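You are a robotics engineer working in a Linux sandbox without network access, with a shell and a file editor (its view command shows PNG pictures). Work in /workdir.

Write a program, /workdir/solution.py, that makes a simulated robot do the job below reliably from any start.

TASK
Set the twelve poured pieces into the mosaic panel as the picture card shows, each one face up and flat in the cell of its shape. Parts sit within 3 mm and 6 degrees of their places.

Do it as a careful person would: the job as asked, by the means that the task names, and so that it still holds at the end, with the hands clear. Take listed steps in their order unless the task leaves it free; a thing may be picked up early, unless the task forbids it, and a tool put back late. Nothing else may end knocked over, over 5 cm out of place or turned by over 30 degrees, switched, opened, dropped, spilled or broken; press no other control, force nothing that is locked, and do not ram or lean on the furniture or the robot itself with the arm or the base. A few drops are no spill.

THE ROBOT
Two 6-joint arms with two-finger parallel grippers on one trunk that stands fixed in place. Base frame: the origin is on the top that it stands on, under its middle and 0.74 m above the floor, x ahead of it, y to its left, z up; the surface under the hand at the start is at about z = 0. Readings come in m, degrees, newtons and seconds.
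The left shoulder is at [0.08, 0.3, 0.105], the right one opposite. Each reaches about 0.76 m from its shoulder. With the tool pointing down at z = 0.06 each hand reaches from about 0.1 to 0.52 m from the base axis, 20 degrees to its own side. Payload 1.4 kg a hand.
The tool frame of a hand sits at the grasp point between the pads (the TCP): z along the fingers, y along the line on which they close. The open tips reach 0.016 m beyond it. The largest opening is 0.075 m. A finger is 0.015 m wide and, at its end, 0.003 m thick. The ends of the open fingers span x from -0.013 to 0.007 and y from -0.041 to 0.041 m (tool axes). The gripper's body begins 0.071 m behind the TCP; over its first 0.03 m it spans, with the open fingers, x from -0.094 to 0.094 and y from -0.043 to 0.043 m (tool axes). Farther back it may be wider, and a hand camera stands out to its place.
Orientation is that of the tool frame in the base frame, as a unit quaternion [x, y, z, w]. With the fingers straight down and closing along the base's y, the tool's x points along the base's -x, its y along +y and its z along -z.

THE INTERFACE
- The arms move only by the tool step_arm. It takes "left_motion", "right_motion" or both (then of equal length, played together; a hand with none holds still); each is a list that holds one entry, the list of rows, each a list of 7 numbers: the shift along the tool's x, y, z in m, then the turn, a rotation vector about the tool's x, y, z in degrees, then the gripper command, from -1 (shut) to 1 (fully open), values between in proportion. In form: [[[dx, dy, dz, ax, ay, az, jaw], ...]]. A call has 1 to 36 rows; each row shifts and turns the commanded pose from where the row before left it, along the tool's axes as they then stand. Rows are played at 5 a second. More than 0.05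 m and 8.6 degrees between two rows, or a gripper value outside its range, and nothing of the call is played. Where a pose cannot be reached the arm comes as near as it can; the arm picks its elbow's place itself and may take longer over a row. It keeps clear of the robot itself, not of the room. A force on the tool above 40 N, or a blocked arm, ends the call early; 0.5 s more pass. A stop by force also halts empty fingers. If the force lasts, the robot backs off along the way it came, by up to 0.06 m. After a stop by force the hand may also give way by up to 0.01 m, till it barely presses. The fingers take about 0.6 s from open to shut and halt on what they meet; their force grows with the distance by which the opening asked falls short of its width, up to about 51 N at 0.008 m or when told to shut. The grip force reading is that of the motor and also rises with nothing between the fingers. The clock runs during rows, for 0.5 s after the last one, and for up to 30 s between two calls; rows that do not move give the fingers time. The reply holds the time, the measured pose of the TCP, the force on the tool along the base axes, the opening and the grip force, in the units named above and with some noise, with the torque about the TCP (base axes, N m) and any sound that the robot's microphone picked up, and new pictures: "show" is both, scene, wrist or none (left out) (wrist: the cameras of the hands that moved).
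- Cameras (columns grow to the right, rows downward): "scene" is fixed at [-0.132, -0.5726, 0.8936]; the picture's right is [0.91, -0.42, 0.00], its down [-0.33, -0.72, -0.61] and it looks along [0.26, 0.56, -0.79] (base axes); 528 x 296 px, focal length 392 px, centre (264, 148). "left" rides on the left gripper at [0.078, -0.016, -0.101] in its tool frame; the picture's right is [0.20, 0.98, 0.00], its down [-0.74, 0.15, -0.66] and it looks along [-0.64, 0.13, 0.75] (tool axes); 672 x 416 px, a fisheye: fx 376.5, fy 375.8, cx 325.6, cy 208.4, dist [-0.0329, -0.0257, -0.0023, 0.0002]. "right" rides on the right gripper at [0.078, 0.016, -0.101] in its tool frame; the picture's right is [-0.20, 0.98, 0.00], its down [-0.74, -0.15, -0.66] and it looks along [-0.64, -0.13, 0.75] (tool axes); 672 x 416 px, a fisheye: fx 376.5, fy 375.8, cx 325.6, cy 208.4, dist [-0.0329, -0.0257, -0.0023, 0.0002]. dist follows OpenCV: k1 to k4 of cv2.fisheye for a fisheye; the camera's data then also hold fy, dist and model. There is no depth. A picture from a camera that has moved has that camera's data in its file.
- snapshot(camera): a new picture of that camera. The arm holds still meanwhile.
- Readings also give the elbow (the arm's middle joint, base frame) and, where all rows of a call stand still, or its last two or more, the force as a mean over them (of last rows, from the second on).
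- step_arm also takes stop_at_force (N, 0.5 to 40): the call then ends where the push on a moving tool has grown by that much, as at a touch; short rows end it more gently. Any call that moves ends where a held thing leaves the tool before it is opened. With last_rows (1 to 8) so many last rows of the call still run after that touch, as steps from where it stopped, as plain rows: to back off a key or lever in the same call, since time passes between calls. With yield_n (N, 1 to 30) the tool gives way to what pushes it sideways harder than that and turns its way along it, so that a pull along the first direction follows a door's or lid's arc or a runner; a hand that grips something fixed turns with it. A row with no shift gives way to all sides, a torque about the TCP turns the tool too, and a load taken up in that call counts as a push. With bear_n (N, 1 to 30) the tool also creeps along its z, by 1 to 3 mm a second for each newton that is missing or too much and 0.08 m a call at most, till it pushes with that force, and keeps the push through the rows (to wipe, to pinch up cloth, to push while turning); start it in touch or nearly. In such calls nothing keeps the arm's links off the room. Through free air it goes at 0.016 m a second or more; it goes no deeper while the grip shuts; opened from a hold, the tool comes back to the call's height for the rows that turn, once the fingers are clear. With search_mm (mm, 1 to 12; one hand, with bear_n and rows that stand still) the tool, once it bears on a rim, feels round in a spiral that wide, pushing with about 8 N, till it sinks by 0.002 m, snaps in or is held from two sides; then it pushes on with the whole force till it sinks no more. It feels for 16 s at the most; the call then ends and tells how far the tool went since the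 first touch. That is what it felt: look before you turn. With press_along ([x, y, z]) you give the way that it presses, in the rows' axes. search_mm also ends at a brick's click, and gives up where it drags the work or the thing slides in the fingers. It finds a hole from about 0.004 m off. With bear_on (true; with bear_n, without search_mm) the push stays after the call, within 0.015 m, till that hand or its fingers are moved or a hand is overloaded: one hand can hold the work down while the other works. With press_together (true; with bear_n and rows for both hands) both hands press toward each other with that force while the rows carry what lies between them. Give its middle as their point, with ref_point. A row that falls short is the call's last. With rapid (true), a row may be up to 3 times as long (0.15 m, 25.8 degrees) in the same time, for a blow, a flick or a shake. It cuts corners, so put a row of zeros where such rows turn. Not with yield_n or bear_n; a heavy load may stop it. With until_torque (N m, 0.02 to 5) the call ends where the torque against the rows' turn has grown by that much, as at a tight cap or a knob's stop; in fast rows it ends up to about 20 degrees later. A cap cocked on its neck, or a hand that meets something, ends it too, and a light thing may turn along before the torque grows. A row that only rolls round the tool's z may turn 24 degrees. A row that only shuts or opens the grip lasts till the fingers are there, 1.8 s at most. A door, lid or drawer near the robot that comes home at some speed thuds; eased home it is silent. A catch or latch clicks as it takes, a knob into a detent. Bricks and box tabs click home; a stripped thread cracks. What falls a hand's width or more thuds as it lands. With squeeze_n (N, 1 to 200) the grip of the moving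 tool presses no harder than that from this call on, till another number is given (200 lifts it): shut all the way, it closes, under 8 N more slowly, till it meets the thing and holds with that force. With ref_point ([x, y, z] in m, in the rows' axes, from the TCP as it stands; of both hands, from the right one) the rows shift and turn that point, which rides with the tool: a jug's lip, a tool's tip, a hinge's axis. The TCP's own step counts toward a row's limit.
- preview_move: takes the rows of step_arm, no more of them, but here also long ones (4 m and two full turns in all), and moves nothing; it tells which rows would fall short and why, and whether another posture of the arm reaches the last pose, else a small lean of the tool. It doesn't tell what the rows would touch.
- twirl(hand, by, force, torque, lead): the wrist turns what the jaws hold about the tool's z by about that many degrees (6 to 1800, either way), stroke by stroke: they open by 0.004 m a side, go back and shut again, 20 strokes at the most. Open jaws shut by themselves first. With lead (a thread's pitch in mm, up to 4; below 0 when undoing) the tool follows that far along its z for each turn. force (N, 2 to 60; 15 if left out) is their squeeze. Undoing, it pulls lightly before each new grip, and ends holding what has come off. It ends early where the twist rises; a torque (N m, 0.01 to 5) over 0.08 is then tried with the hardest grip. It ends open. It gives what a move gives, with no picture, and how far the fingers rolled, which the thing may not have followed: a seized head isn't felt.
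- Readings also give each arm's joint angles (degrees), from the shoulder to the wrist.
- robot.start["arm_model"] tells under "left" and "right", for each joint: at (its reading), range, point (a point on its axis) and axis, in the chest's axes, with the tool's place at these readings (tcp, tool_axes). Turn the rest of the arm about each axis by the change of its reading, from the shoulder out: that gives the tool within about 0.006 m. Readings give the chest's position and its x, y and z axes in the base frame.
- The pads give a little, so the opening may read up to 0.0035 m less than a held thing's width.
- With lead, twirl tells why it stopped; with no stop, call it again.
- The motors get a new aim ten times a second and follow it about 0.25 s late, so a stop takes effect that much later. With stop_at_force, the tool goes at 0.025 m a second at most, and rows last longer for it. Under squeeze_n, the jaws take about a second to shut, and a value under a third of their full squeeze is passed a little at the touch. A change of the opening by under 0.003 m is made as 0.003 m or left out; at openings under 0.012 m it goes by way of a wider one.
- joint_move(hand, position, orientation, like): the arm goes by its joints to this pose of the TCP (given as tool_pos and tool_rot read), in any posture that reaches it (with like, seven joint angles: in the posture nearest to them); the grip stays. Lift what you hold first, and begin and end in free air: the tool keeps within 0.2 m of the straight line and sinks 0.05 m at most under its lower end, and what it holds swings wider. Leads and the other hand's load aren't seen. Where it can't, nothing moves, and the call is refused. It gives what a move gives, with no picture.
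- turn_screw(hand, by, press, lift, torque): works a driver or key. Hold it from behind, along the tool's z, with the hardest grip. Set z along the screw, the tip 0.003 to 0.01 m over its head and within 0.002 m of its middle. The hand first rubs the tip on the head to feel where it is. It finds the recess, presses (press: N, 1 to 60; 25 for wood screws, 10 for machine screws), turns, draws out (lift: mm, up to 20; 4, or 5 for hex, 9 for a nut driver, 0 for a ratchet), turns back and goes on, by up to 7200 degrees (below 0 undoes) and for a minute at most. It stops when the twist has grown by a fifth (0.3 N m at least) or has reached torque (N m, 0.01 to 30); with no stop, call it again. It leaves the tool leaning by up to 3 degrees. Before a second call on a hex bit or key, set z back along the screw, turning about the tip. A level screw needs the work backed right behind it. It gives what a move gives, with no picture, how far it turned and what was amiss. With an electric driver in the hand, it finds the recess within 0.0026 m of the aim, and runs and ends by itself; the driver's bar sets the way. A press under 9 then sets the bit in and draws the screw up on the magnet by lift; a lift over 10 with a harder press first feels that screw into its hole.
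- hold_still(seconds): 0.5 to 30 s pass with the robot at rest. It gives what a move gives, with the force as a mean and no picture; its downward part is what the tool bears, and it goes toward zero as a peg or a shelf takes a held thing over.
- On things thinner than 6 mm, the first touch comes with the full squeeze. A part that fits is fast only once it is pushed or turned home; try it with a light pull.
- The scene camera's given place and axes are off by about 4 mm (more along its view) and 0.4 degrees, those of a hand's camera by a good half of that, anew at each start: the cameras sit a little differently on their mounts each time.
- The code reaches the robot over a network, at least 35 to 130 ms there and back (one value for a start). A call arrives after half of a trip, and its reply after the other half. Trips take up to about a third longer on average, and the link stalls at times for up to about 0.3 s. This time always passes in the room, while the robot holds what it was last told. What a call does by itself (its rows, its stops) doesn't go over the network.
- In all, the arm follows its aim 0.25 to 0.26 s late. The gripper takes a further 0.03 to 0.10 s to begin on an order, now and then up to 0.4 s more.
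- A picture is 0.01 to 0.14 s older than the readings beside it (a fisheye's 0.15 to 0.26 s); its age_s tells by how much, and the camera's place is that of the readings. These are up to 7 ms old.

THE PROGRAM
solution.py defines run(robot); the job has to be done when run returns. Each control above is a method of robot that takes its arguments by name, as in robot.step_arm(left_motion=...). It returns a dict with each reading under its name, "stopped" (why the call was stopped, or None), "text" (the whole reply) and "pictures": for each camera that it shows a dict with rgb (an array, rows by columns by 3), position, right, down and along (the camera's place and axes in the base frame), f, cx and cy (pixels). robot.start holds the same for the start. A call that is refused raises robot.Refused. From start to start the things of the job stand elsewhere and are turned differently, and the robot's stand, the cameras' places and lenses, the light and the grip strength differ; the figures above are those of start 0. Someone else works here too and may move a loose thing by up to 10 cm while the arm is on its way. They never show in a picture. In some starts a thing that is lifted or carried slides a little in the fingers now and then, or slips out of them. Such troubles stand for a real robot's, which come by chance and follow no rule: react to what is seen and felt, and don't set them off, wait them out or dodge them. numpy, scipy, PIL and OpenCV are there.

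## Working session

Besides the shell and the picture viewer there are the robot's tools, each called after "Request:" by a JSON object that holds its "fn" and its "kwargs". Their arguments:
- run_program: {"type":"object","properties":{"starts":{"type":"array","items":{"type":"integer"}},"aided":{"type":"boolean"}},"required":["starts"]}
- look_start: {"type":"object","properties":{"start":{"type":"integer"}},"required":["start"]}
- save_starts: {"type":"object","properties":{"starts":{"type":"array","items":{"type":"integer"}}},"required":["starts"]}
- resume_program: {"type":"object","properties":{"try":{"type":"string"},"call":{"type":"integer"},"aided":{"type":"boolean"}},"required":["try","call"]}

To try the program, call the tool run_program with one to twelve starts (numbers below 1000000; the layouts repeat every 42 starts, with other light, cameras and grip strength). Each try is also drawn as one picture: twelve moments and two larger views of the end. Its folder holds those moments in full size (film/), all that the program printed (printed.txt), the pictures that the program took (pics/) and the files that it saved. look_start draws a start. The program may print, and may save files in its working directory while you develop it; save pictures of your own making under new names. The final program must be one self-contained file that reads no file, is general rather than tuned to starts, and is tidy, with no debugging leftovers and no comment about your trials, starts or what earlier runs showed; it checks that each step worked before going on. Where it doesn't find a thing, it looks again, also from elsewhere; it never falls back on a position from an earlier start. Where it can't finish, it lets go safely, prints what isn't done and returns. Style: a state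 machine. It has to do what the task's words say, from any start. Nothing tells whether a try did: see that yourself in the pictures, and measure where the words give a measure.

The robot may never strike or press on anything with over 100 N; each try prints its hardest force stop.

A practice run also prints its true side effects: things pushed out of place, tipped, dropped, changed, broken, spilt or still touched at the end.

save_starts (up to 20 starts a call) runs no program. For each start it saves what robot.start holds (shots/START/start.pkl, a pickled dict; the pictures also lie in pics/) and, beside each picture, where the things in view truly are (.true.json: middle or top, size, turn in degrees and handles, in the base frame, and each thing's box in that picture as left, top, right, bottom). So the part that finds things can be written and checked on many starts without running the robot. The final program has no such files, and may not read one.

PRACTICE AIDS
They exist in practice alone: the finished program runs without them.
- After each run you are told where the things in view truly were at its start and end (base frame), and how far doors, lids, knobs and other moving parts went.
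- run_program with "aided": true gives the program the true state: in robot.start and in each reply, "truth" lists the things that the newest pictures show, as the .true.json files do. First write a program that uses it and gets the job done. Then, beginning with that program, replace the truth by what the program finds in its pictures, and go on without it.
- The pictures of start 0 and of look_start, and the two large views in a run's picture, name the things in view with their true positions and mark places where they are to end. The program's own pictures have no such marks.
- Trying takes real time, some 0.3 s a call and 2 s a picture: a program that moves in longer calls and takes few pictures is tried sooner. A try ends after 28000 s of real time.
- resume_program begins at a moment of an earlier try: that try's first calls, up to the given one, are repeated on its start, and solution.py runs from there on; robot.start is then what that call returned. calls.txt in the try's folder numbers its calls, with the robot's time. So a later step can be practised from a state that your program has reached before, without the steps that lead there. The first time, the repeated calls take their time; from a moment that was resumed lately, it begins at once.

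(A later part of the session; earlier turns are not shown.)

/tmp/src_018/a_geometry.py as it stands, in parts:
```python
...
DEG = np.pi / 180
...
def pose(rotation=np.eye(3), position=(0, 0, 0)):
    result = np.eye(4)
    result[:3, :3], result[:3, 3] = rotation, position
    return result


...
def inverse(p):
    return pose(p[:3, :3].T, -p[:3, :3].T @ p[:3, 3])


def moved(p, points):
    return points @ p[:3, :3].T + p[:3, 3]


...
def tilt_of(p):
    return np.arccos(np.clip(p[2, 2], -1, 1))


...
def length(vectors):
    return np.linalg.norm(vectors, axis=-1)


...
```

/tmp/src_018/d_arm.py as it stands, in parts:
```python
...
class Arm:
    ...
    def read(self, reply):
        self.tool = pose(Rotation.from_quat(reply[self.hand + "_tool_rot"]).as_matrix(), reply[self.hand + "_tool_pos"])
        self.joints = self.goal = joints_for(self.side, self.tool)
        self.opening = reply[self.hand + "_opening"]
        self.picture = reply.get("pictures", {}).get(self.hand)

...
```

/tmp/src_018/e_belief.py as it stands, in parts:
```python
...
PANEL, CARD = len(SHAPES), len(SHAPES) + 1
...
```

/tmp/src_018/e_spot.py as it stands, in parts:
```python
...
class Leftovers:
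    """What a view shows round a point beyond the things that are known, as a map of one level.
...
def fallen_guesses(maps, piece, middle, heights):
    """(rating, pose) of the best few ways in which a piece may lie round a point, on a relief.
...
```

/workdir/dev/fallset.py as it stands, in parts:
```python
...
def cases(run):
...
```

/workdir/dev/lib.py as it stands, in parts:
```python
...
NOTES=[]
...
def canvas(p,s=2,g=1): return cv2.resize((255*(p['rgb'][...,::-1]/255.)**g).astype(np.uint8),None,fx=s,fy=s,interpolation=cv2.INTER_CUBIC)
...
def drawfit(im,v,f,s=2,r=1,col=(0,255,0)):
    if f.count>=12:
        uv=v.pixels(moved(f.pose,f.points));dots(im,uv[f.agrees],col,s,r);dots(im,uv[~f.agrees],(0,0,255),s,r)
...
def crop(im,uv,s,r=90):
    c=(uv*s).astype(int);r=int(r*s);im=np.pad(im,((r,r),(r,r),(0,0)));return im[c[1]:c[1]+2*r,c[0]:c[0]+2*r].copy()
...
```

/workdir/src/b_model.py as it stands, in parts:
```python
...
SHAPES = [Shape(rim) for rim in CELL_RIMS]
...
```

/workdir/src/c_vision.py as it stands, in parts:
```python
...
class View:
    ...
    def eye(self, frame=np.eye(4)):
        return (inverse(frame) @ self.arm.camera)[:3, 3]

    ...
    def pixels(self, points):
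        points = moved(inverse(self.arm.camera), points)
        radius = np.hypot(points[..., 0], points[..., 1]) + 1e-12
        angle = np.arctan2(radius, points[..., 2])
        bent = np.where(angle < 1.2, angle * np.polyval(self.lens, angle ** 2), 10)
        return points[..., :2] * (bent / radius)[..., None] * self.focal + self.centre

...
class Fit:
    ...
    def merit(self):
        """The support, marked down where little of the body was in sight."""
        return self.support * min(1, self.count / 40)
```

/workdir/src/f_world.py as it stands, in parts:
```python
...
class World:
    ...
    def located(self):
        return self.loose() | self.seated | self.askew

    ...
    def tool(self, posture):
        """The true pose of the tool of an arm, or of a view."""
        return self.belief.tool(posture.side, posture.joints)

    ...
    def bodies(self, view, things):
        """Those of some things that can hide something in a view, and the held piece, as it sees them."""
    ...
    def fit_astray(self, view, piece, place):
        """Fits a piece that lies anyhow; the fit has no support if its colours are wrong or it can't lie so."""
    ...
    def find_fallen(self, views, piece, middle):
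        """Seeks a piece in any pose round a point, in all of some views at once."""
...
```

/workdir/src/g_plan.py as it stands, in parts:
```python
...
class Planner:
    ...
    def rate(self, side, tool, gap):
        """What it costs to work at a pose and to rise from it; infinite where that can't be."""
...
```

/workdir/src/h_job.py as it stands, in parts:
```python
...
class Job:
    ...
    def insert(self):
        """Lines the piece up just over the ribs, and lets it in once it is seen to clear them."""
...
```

```bash
cd /workdir/dev && rm -rf /tmp/src_a && cp -r ../src /tmp/src_a && cp /tmp/src_018/f_world.py /tmp/src_a/f_world.py && (SRC=/tmp/src_a timeout 500 python fallset.py 016_start11 017_start10 017_start11 > /tmp/fs_a.txt 2>&1 & cat > /tmp/t7.py <<'EOF'
exec(open('/workdir/dev/fallset.py').read().split("if __name__")[0])
ims=[]
for cs,k,w,views,tr,mid in cases('017_start11'):
    NOTES.clear();w.find_fallen(views,k,mid)
    fits=[n for n in NOTES if n[0]=='fit'][:len(views)]
    for n in fits:
        v,f=n[1],n[3];im=canvas(v.picture,3);drawfit(im,v,f,3,2)
        ims.append(crop(im,v.pixels(f.pose[:3,3]),3,80));print(cs,k,n[2],f.support,f.count)
    if len(ims)>=9: break
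cv2.imwrite('/tmp/a.png',np.vstack([np.hstack(ims[i:i+3]) for i in (0,3,6)]))
EOF
python /tmp/t7.py; wait); cat /tmp/fs_a.txt
```

```text
016_start11 [38, 39, 40] p6 true [444. 215.  21.] t27 d17: askew err [10. -8. -1.] tilt 26 0.82/r0/1.0 0.39/r0/0.85 0.12/r2/0.0 3.5s
016_start11 [50, 51, 52] p6 true [450. 220.  19.] t23 d19: askew err [10. -9.  2.] tilt 25 0.87/r0/1.0 0.44/r0/0.99 0.21/r2/0.34 3.5s
016_start11 [81, 83, 85] p5 true [467.  82.   8.] t180 d90: loose err [  9. -12.   0.] tilt 180 0.37/r1/0.97 0.03/r3/0.59 0.02/r5/0.2 3.4s
016_start11 [104, 105, 106] p4 true [ 329. -190.    8.] t180 d131: loose err [-1. -7.  0.] tilt 180 0.14/r1/0.92 0.10/r5/0.0 0.08/r3/0.0 4.1s
016_start11 [133, 134] p1 true [574. 406.   8.] t180 d64: loose err [ 13. -14.   0.] tilt 180 0.40/r1/0.82 0.04/r3/0.0 0.03/r5/0.0 2.5s
016_start11 [237, 238, 239] p10 true [450. 436.  38.] t4 d37: NOT FOUND 0.63/r4/0.61 0.60/r5/0.5 0.59/r0/0.56 3.6s
016_start11 [323, 324, 326] p5 true [443.  79.   8.] t180 d22: loose err [  6. -10.   0.] tilt 180 0.51/r1/0.98 -0.12/r5/0.1 -0.12/r4/0.0 3.6s
017_start10 [35, 36, 37] p5 true [ 257. -180.    8.] t180 d128: loose err [-11.   2.   0.] tilt 180 0.16/r1/0.94 0.03/r2/0.0 0.02/r6/0.0 3.5s
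017_start10 [135, 136] p1 true [197. 103.  14.] t17 d17: askew err [-11.   1.   1.] tilt 16 0.53/r0/1.0 0.26/r6/0.69 0.10/r1/0.33 2.6s
017_start11 [35, 36, 37] p6 true [447. 213.  19.] t26 d18: askew err [11. -9.  1.] tilt 25 0.83/r0/1.0 0.37/r5/1.0 0.27/r0/0.96 3.5s
017_start11 [48, 49, 50] p6 true [466. 197.  18.] t31 d34: askew err [ 5. -9.  5.] tilt 21 0.35/r0/0.79 0.16/r2/0.56 0.08/r1/0.45 3.5s
017_start11 [78, 79, 80] p5 true [ 376. -228.   16.] t23 d73: askew err [ -4. -10.   0.] tilt 21 0.72/r0/1.0 0.40/r0/1.0 0.32/r3/0.59 3.4s
017_start11 [101, 102, 103] p2 true [349. 115.  38.] t0 d10: askew err [ 7. -8.  1.] tilt 1 0.91/r0/0.99 0.48/r0/0.63 0.47/r2/0.58 3.1sTraceback (most recent call last):
  File "/tmp/t7.py", line 1, in <module>
    exec(open('/workdir/dev/fallset.py').read().split("if __name__")[0])
    ~~~~^^^^^^^^^^^^^^^^^^^^^^^^^^^^^^^^^^^^^^^^^^^^^^^^^^^^^^^^^^^^^^^^
  File "<string>", line 2, in <module>
ModuleNotFoundError: No module named 'lib'
```

```bash
cd /workdir/dev && PYTHONPATH=/workdir/dev python /tmp/t7.py
```

```text
Traceback (most recent call last):
  File "/tmp/t7.py", line 1, in <module>
    exec(open('/workdir/dev/fallset.py').read().split("if __name__")[0])
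    ~~~~^^^^^^^^^^^^^^^^^^^^^^^^^^^^^^^^^^^^^^^^^^^^^^^^^^^^^^^^^^^^^^^^
  File "<string>", line 2, in <module>
  File "/workdir/dev/lib.py", line 6, in <module>
    for _f in sorted(glob.glob(os.environ.get('SRC','/workdir/src')+'/[a-z]_*.py')): exec(compile(open(_f).read(),_f,'exec'))
                                                                                     ~~~~^^^^^^^^^^^^^^^^^^^^^^^^^^^^^^^^^^^^
  File "/workdir/src/a_geometry.py", line 13, in <module>
    import cv2
ModuleNotFoundError: No module named 'cv2'
```

View /tmp/a.png

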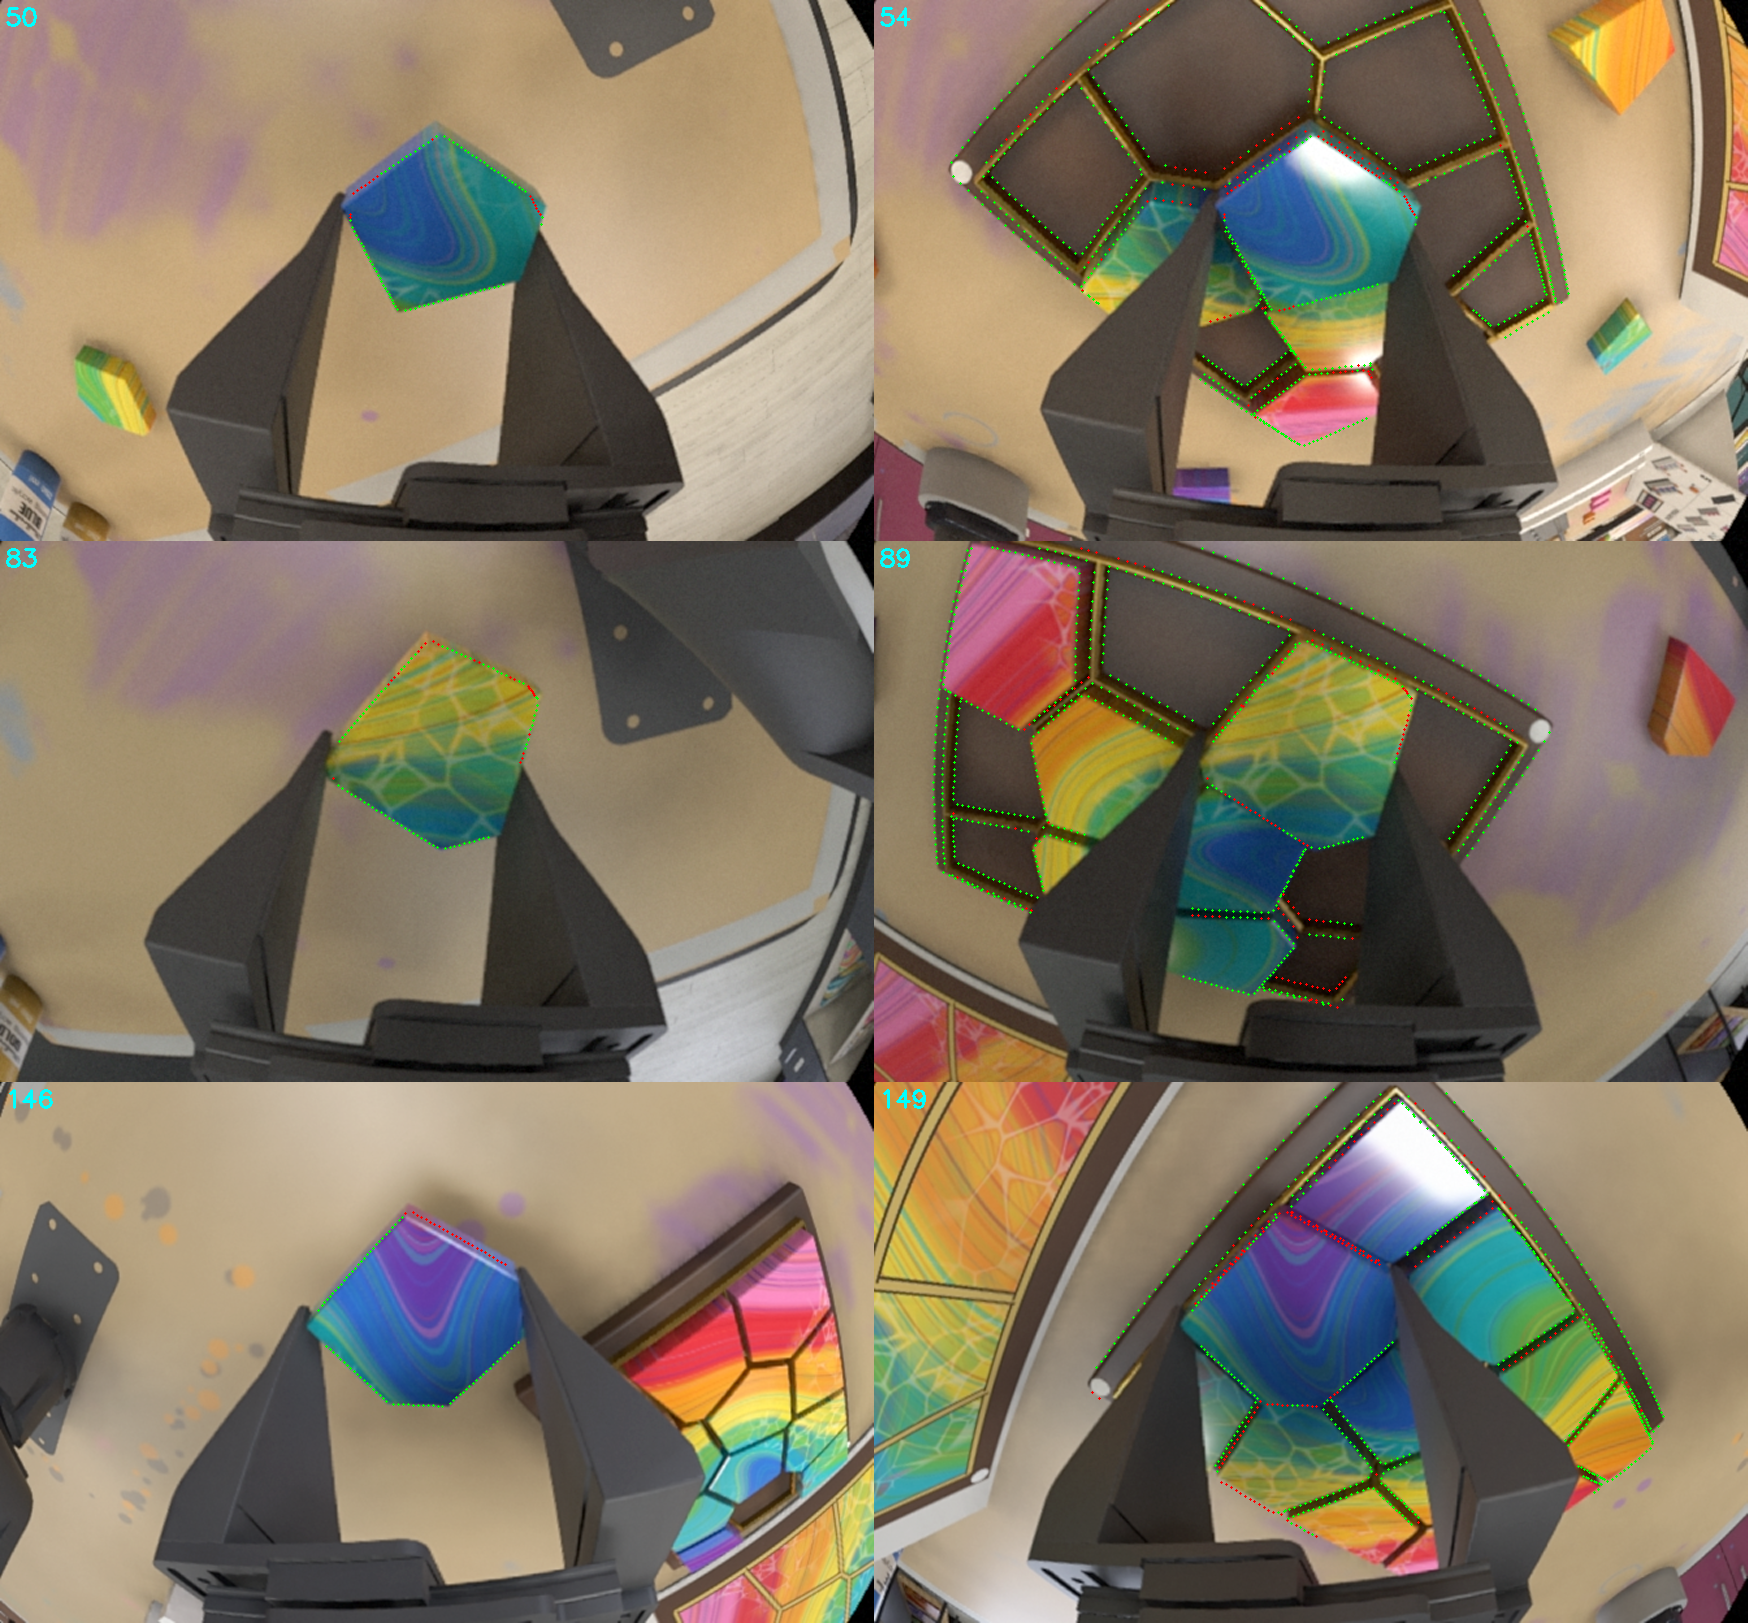

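```bash
cd /workdir/dev && sed -i '1i import sys; sys.path.insert(0,"/workdir/dev")' /tmp/t7.py && python /tmp/t7.py
```

```text
  guess 0.81 0 [454.37 204.8   12.73] [0.67, 0.8, 0.77]
  guess 0.40 5 [449.02 203.17  17.56] [0.34, 0.37, 0.96]
  guess 0.18 0 [452.73 204.81  17.7 ] [0.44, 0.33, 0.98]
[35, 36, 37] 6 ('askew', 6, np.float64(-0.002159505018832015), np.float64(0.8010327859459658)) 0.6721311475409836 122
[35, 36, 37] 6 ('askew', 6, np.float64(-0.0051186135173449075), np.float64(0.7790832252992329)) 0.7983870967741935 124
[35, 36, 37] 6 ('askew', 6, np.float64(-0.007884779442688603), np.float64(0.7322983169240213)) 0.7683823529411765 167
  guess 0.36 0 [476.22 186.01  15.69] [0.65, 0.0, 0.71]
  guess 0.15 2 [477.32 188.75  21.91] [0.0, 0.54, 0.36]
  guess 0.09 1 [546.43 151.89  17.1 ] [0.44, 0.37, 0.33]
[48, 49, 50] 6 ('askew', 6, np.float64(-0.002796443717354888), np.float64(0.8348910635208294)) 0.6461538461538462 65
[48, 49, 50] 6 ('askew', 6, np.float64(0.002267498323974628), np.float64(0.5437898580965521)) 0.0 68
[48, 49, 50] 6 ('askew', 6, np.float64(-0.005255196675580016), np.float64(0.6995810773850198)) 0.7058823529411765 68
  guess 0.64 0 [ 371.74 -239.28    2.9 ] [0.82, 0.82, 0.84]
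  guess 0.39 0 [ 377.74 -237.62   12.57] [0.84, 0.96, 0.69]
  guess 0.31 3 [ 369.87 -238.97   21.  ] [0.62, 0.58, 0.33]
[78, 79, 80] 5 ('askew', 5, np.float64(-0.00032317894609154227), np.float64(0.7731531885283105)) 0.8178438661710037 154
[78, 79, 80] 5 ('askew', 5, np.float64(-0.0015553441706739933), np.float64(0.722281826360525)) 0.8194444444444444 75
[78, 79, 80] 5 ('askew', 5, np.float64(-0.0023232731028037072), np.float64(0.7936092474907921)) 0.8392857142857143 112
```

View /tmp/a.png

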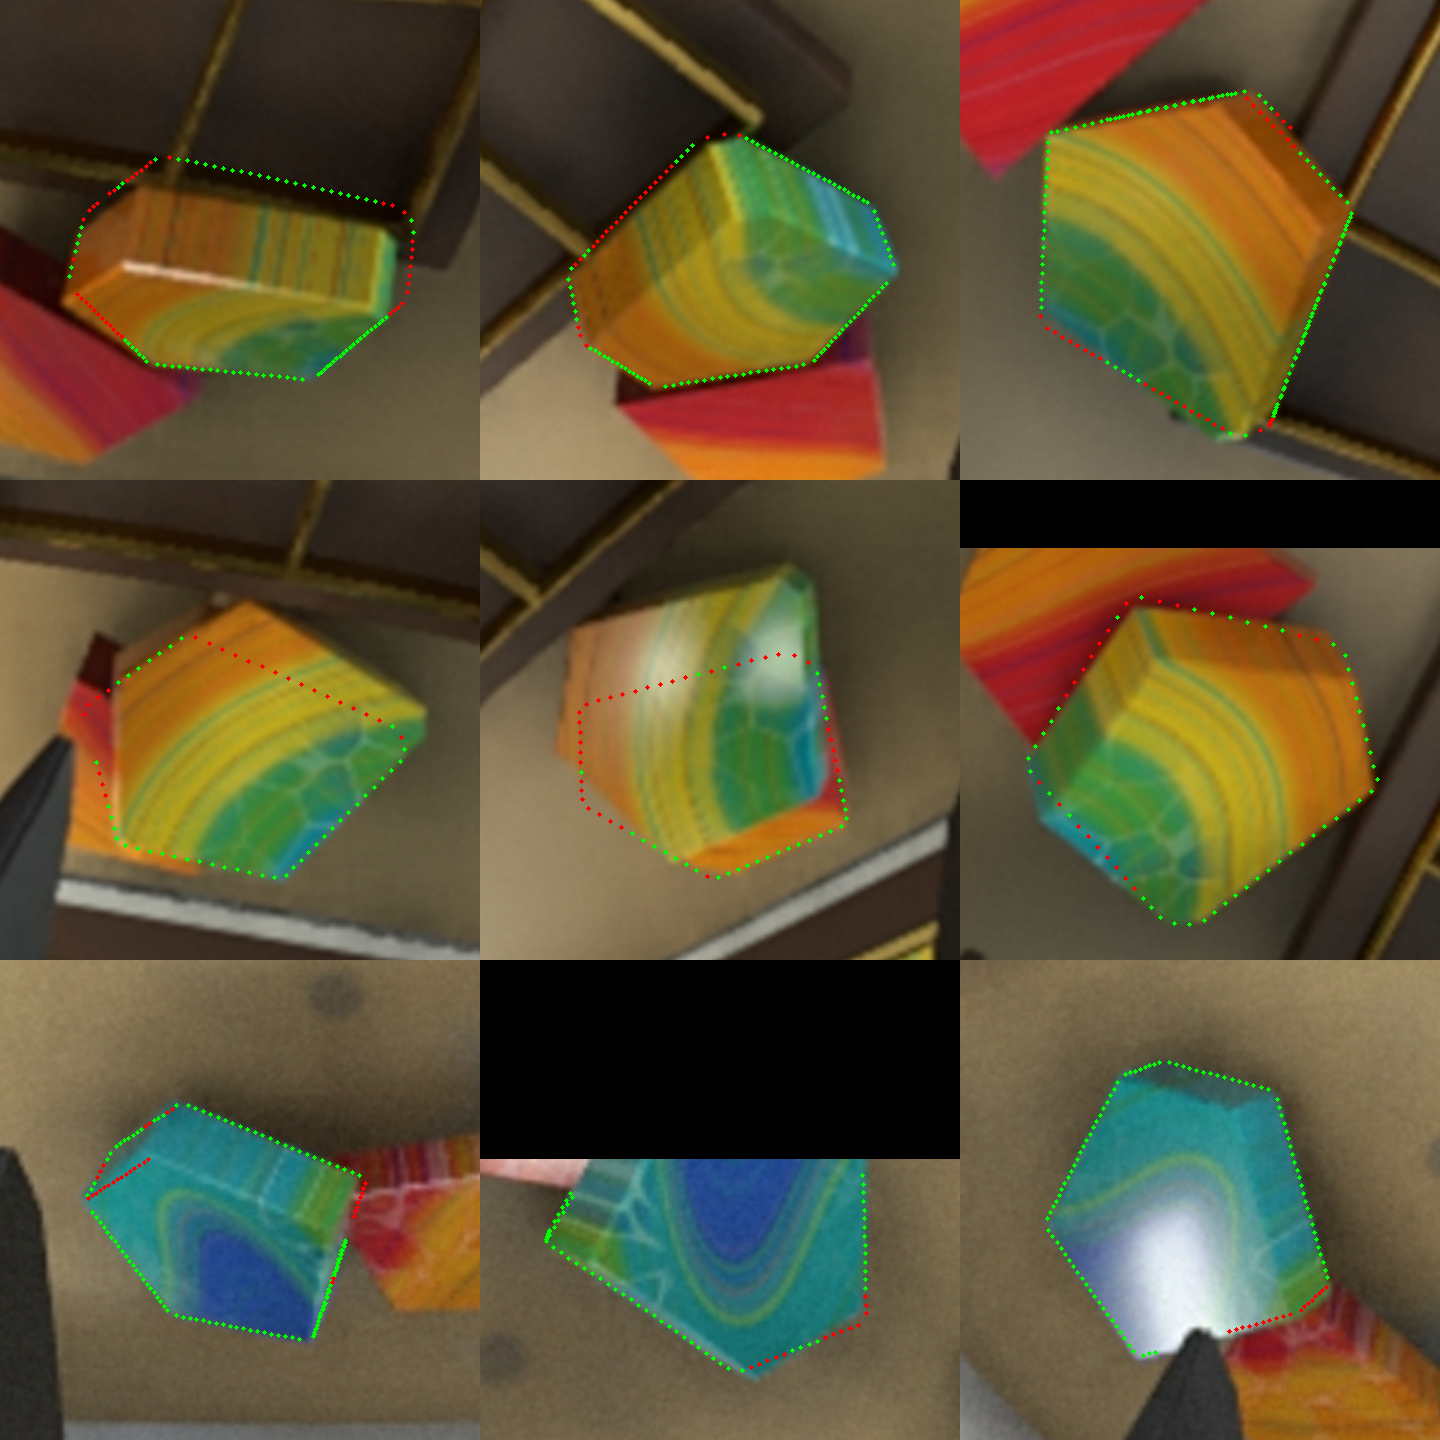

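```bash
cd /workdir/dev && cat > /tmp/t8.py <<'EOF'
import sys; sys.path.insert(0,"/workdir/dev")
exec(open('/workdir/dev/fallset.py').read().split("if __name__")[0])
out=[]
rng0=np.random.default_rng
runs=sorted(os.path.basename(d) for d in glob.glob('/workdir/runs/01[3-8]_*'))
for run in runs:
  try:
    for cs,k,w,views,tr,mid in cases(run):
        maps=[Leftovers(view, inverse(w.tool(view)), mid, w.place(PANEL), w.bodies(view, w.seated), w.bodies(view, w.located() - w.seated | {CARD})) for view in views]
        S=SHAPES[k];cen=(S.solid.corners.min(0)+S.solid.corners.max(0))/2
        for seed in range(3):
            np.random.default_rng=lambda s:rng0(seed)
            G=fallen_guesses(maps,k,mid,w.heights)[:4];C=[]
            for gi,(rating,place) in enumerate(G):
                for vi,v in enumerate(views):
                    f=w.fit_astray(v,k,place);found=w.tool(v)@f.pose
                    rs=[m.rate(S,found[None,:3,:3],found[None,:3,3],1)[0] for m in maps]
                    others=[w.fit_astray(u,k,found).merit() if u is not v else f.merit() for u in views] if f.merit()>.6 else [0]*len(views)
                    C.append(dict(gi=gi,vi=vi,rating=rating,merit=f.merit(),rs=rs,others=others,dist=length(v.eye(f.pose)),c=moved(found,cen),tilt=tilt_of(found)/DEG,gtilt=tilt_of(place)/DEG,found=found))
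            out.append(dict(run=run,cs=cs,k=k,tr=tr,seed=seed,C=C))
        pickle.dump(out,open('/tmp/t8.pkl','wb'));print(run,cs,flush=True)
  except Exception as e: print(run,'ERR',repr(e)[:100],flush=True)
EOF
nohup nice python /tmp/t8.py > /tmp/t8.log 2>&1 &
```

```text
(no output)
```

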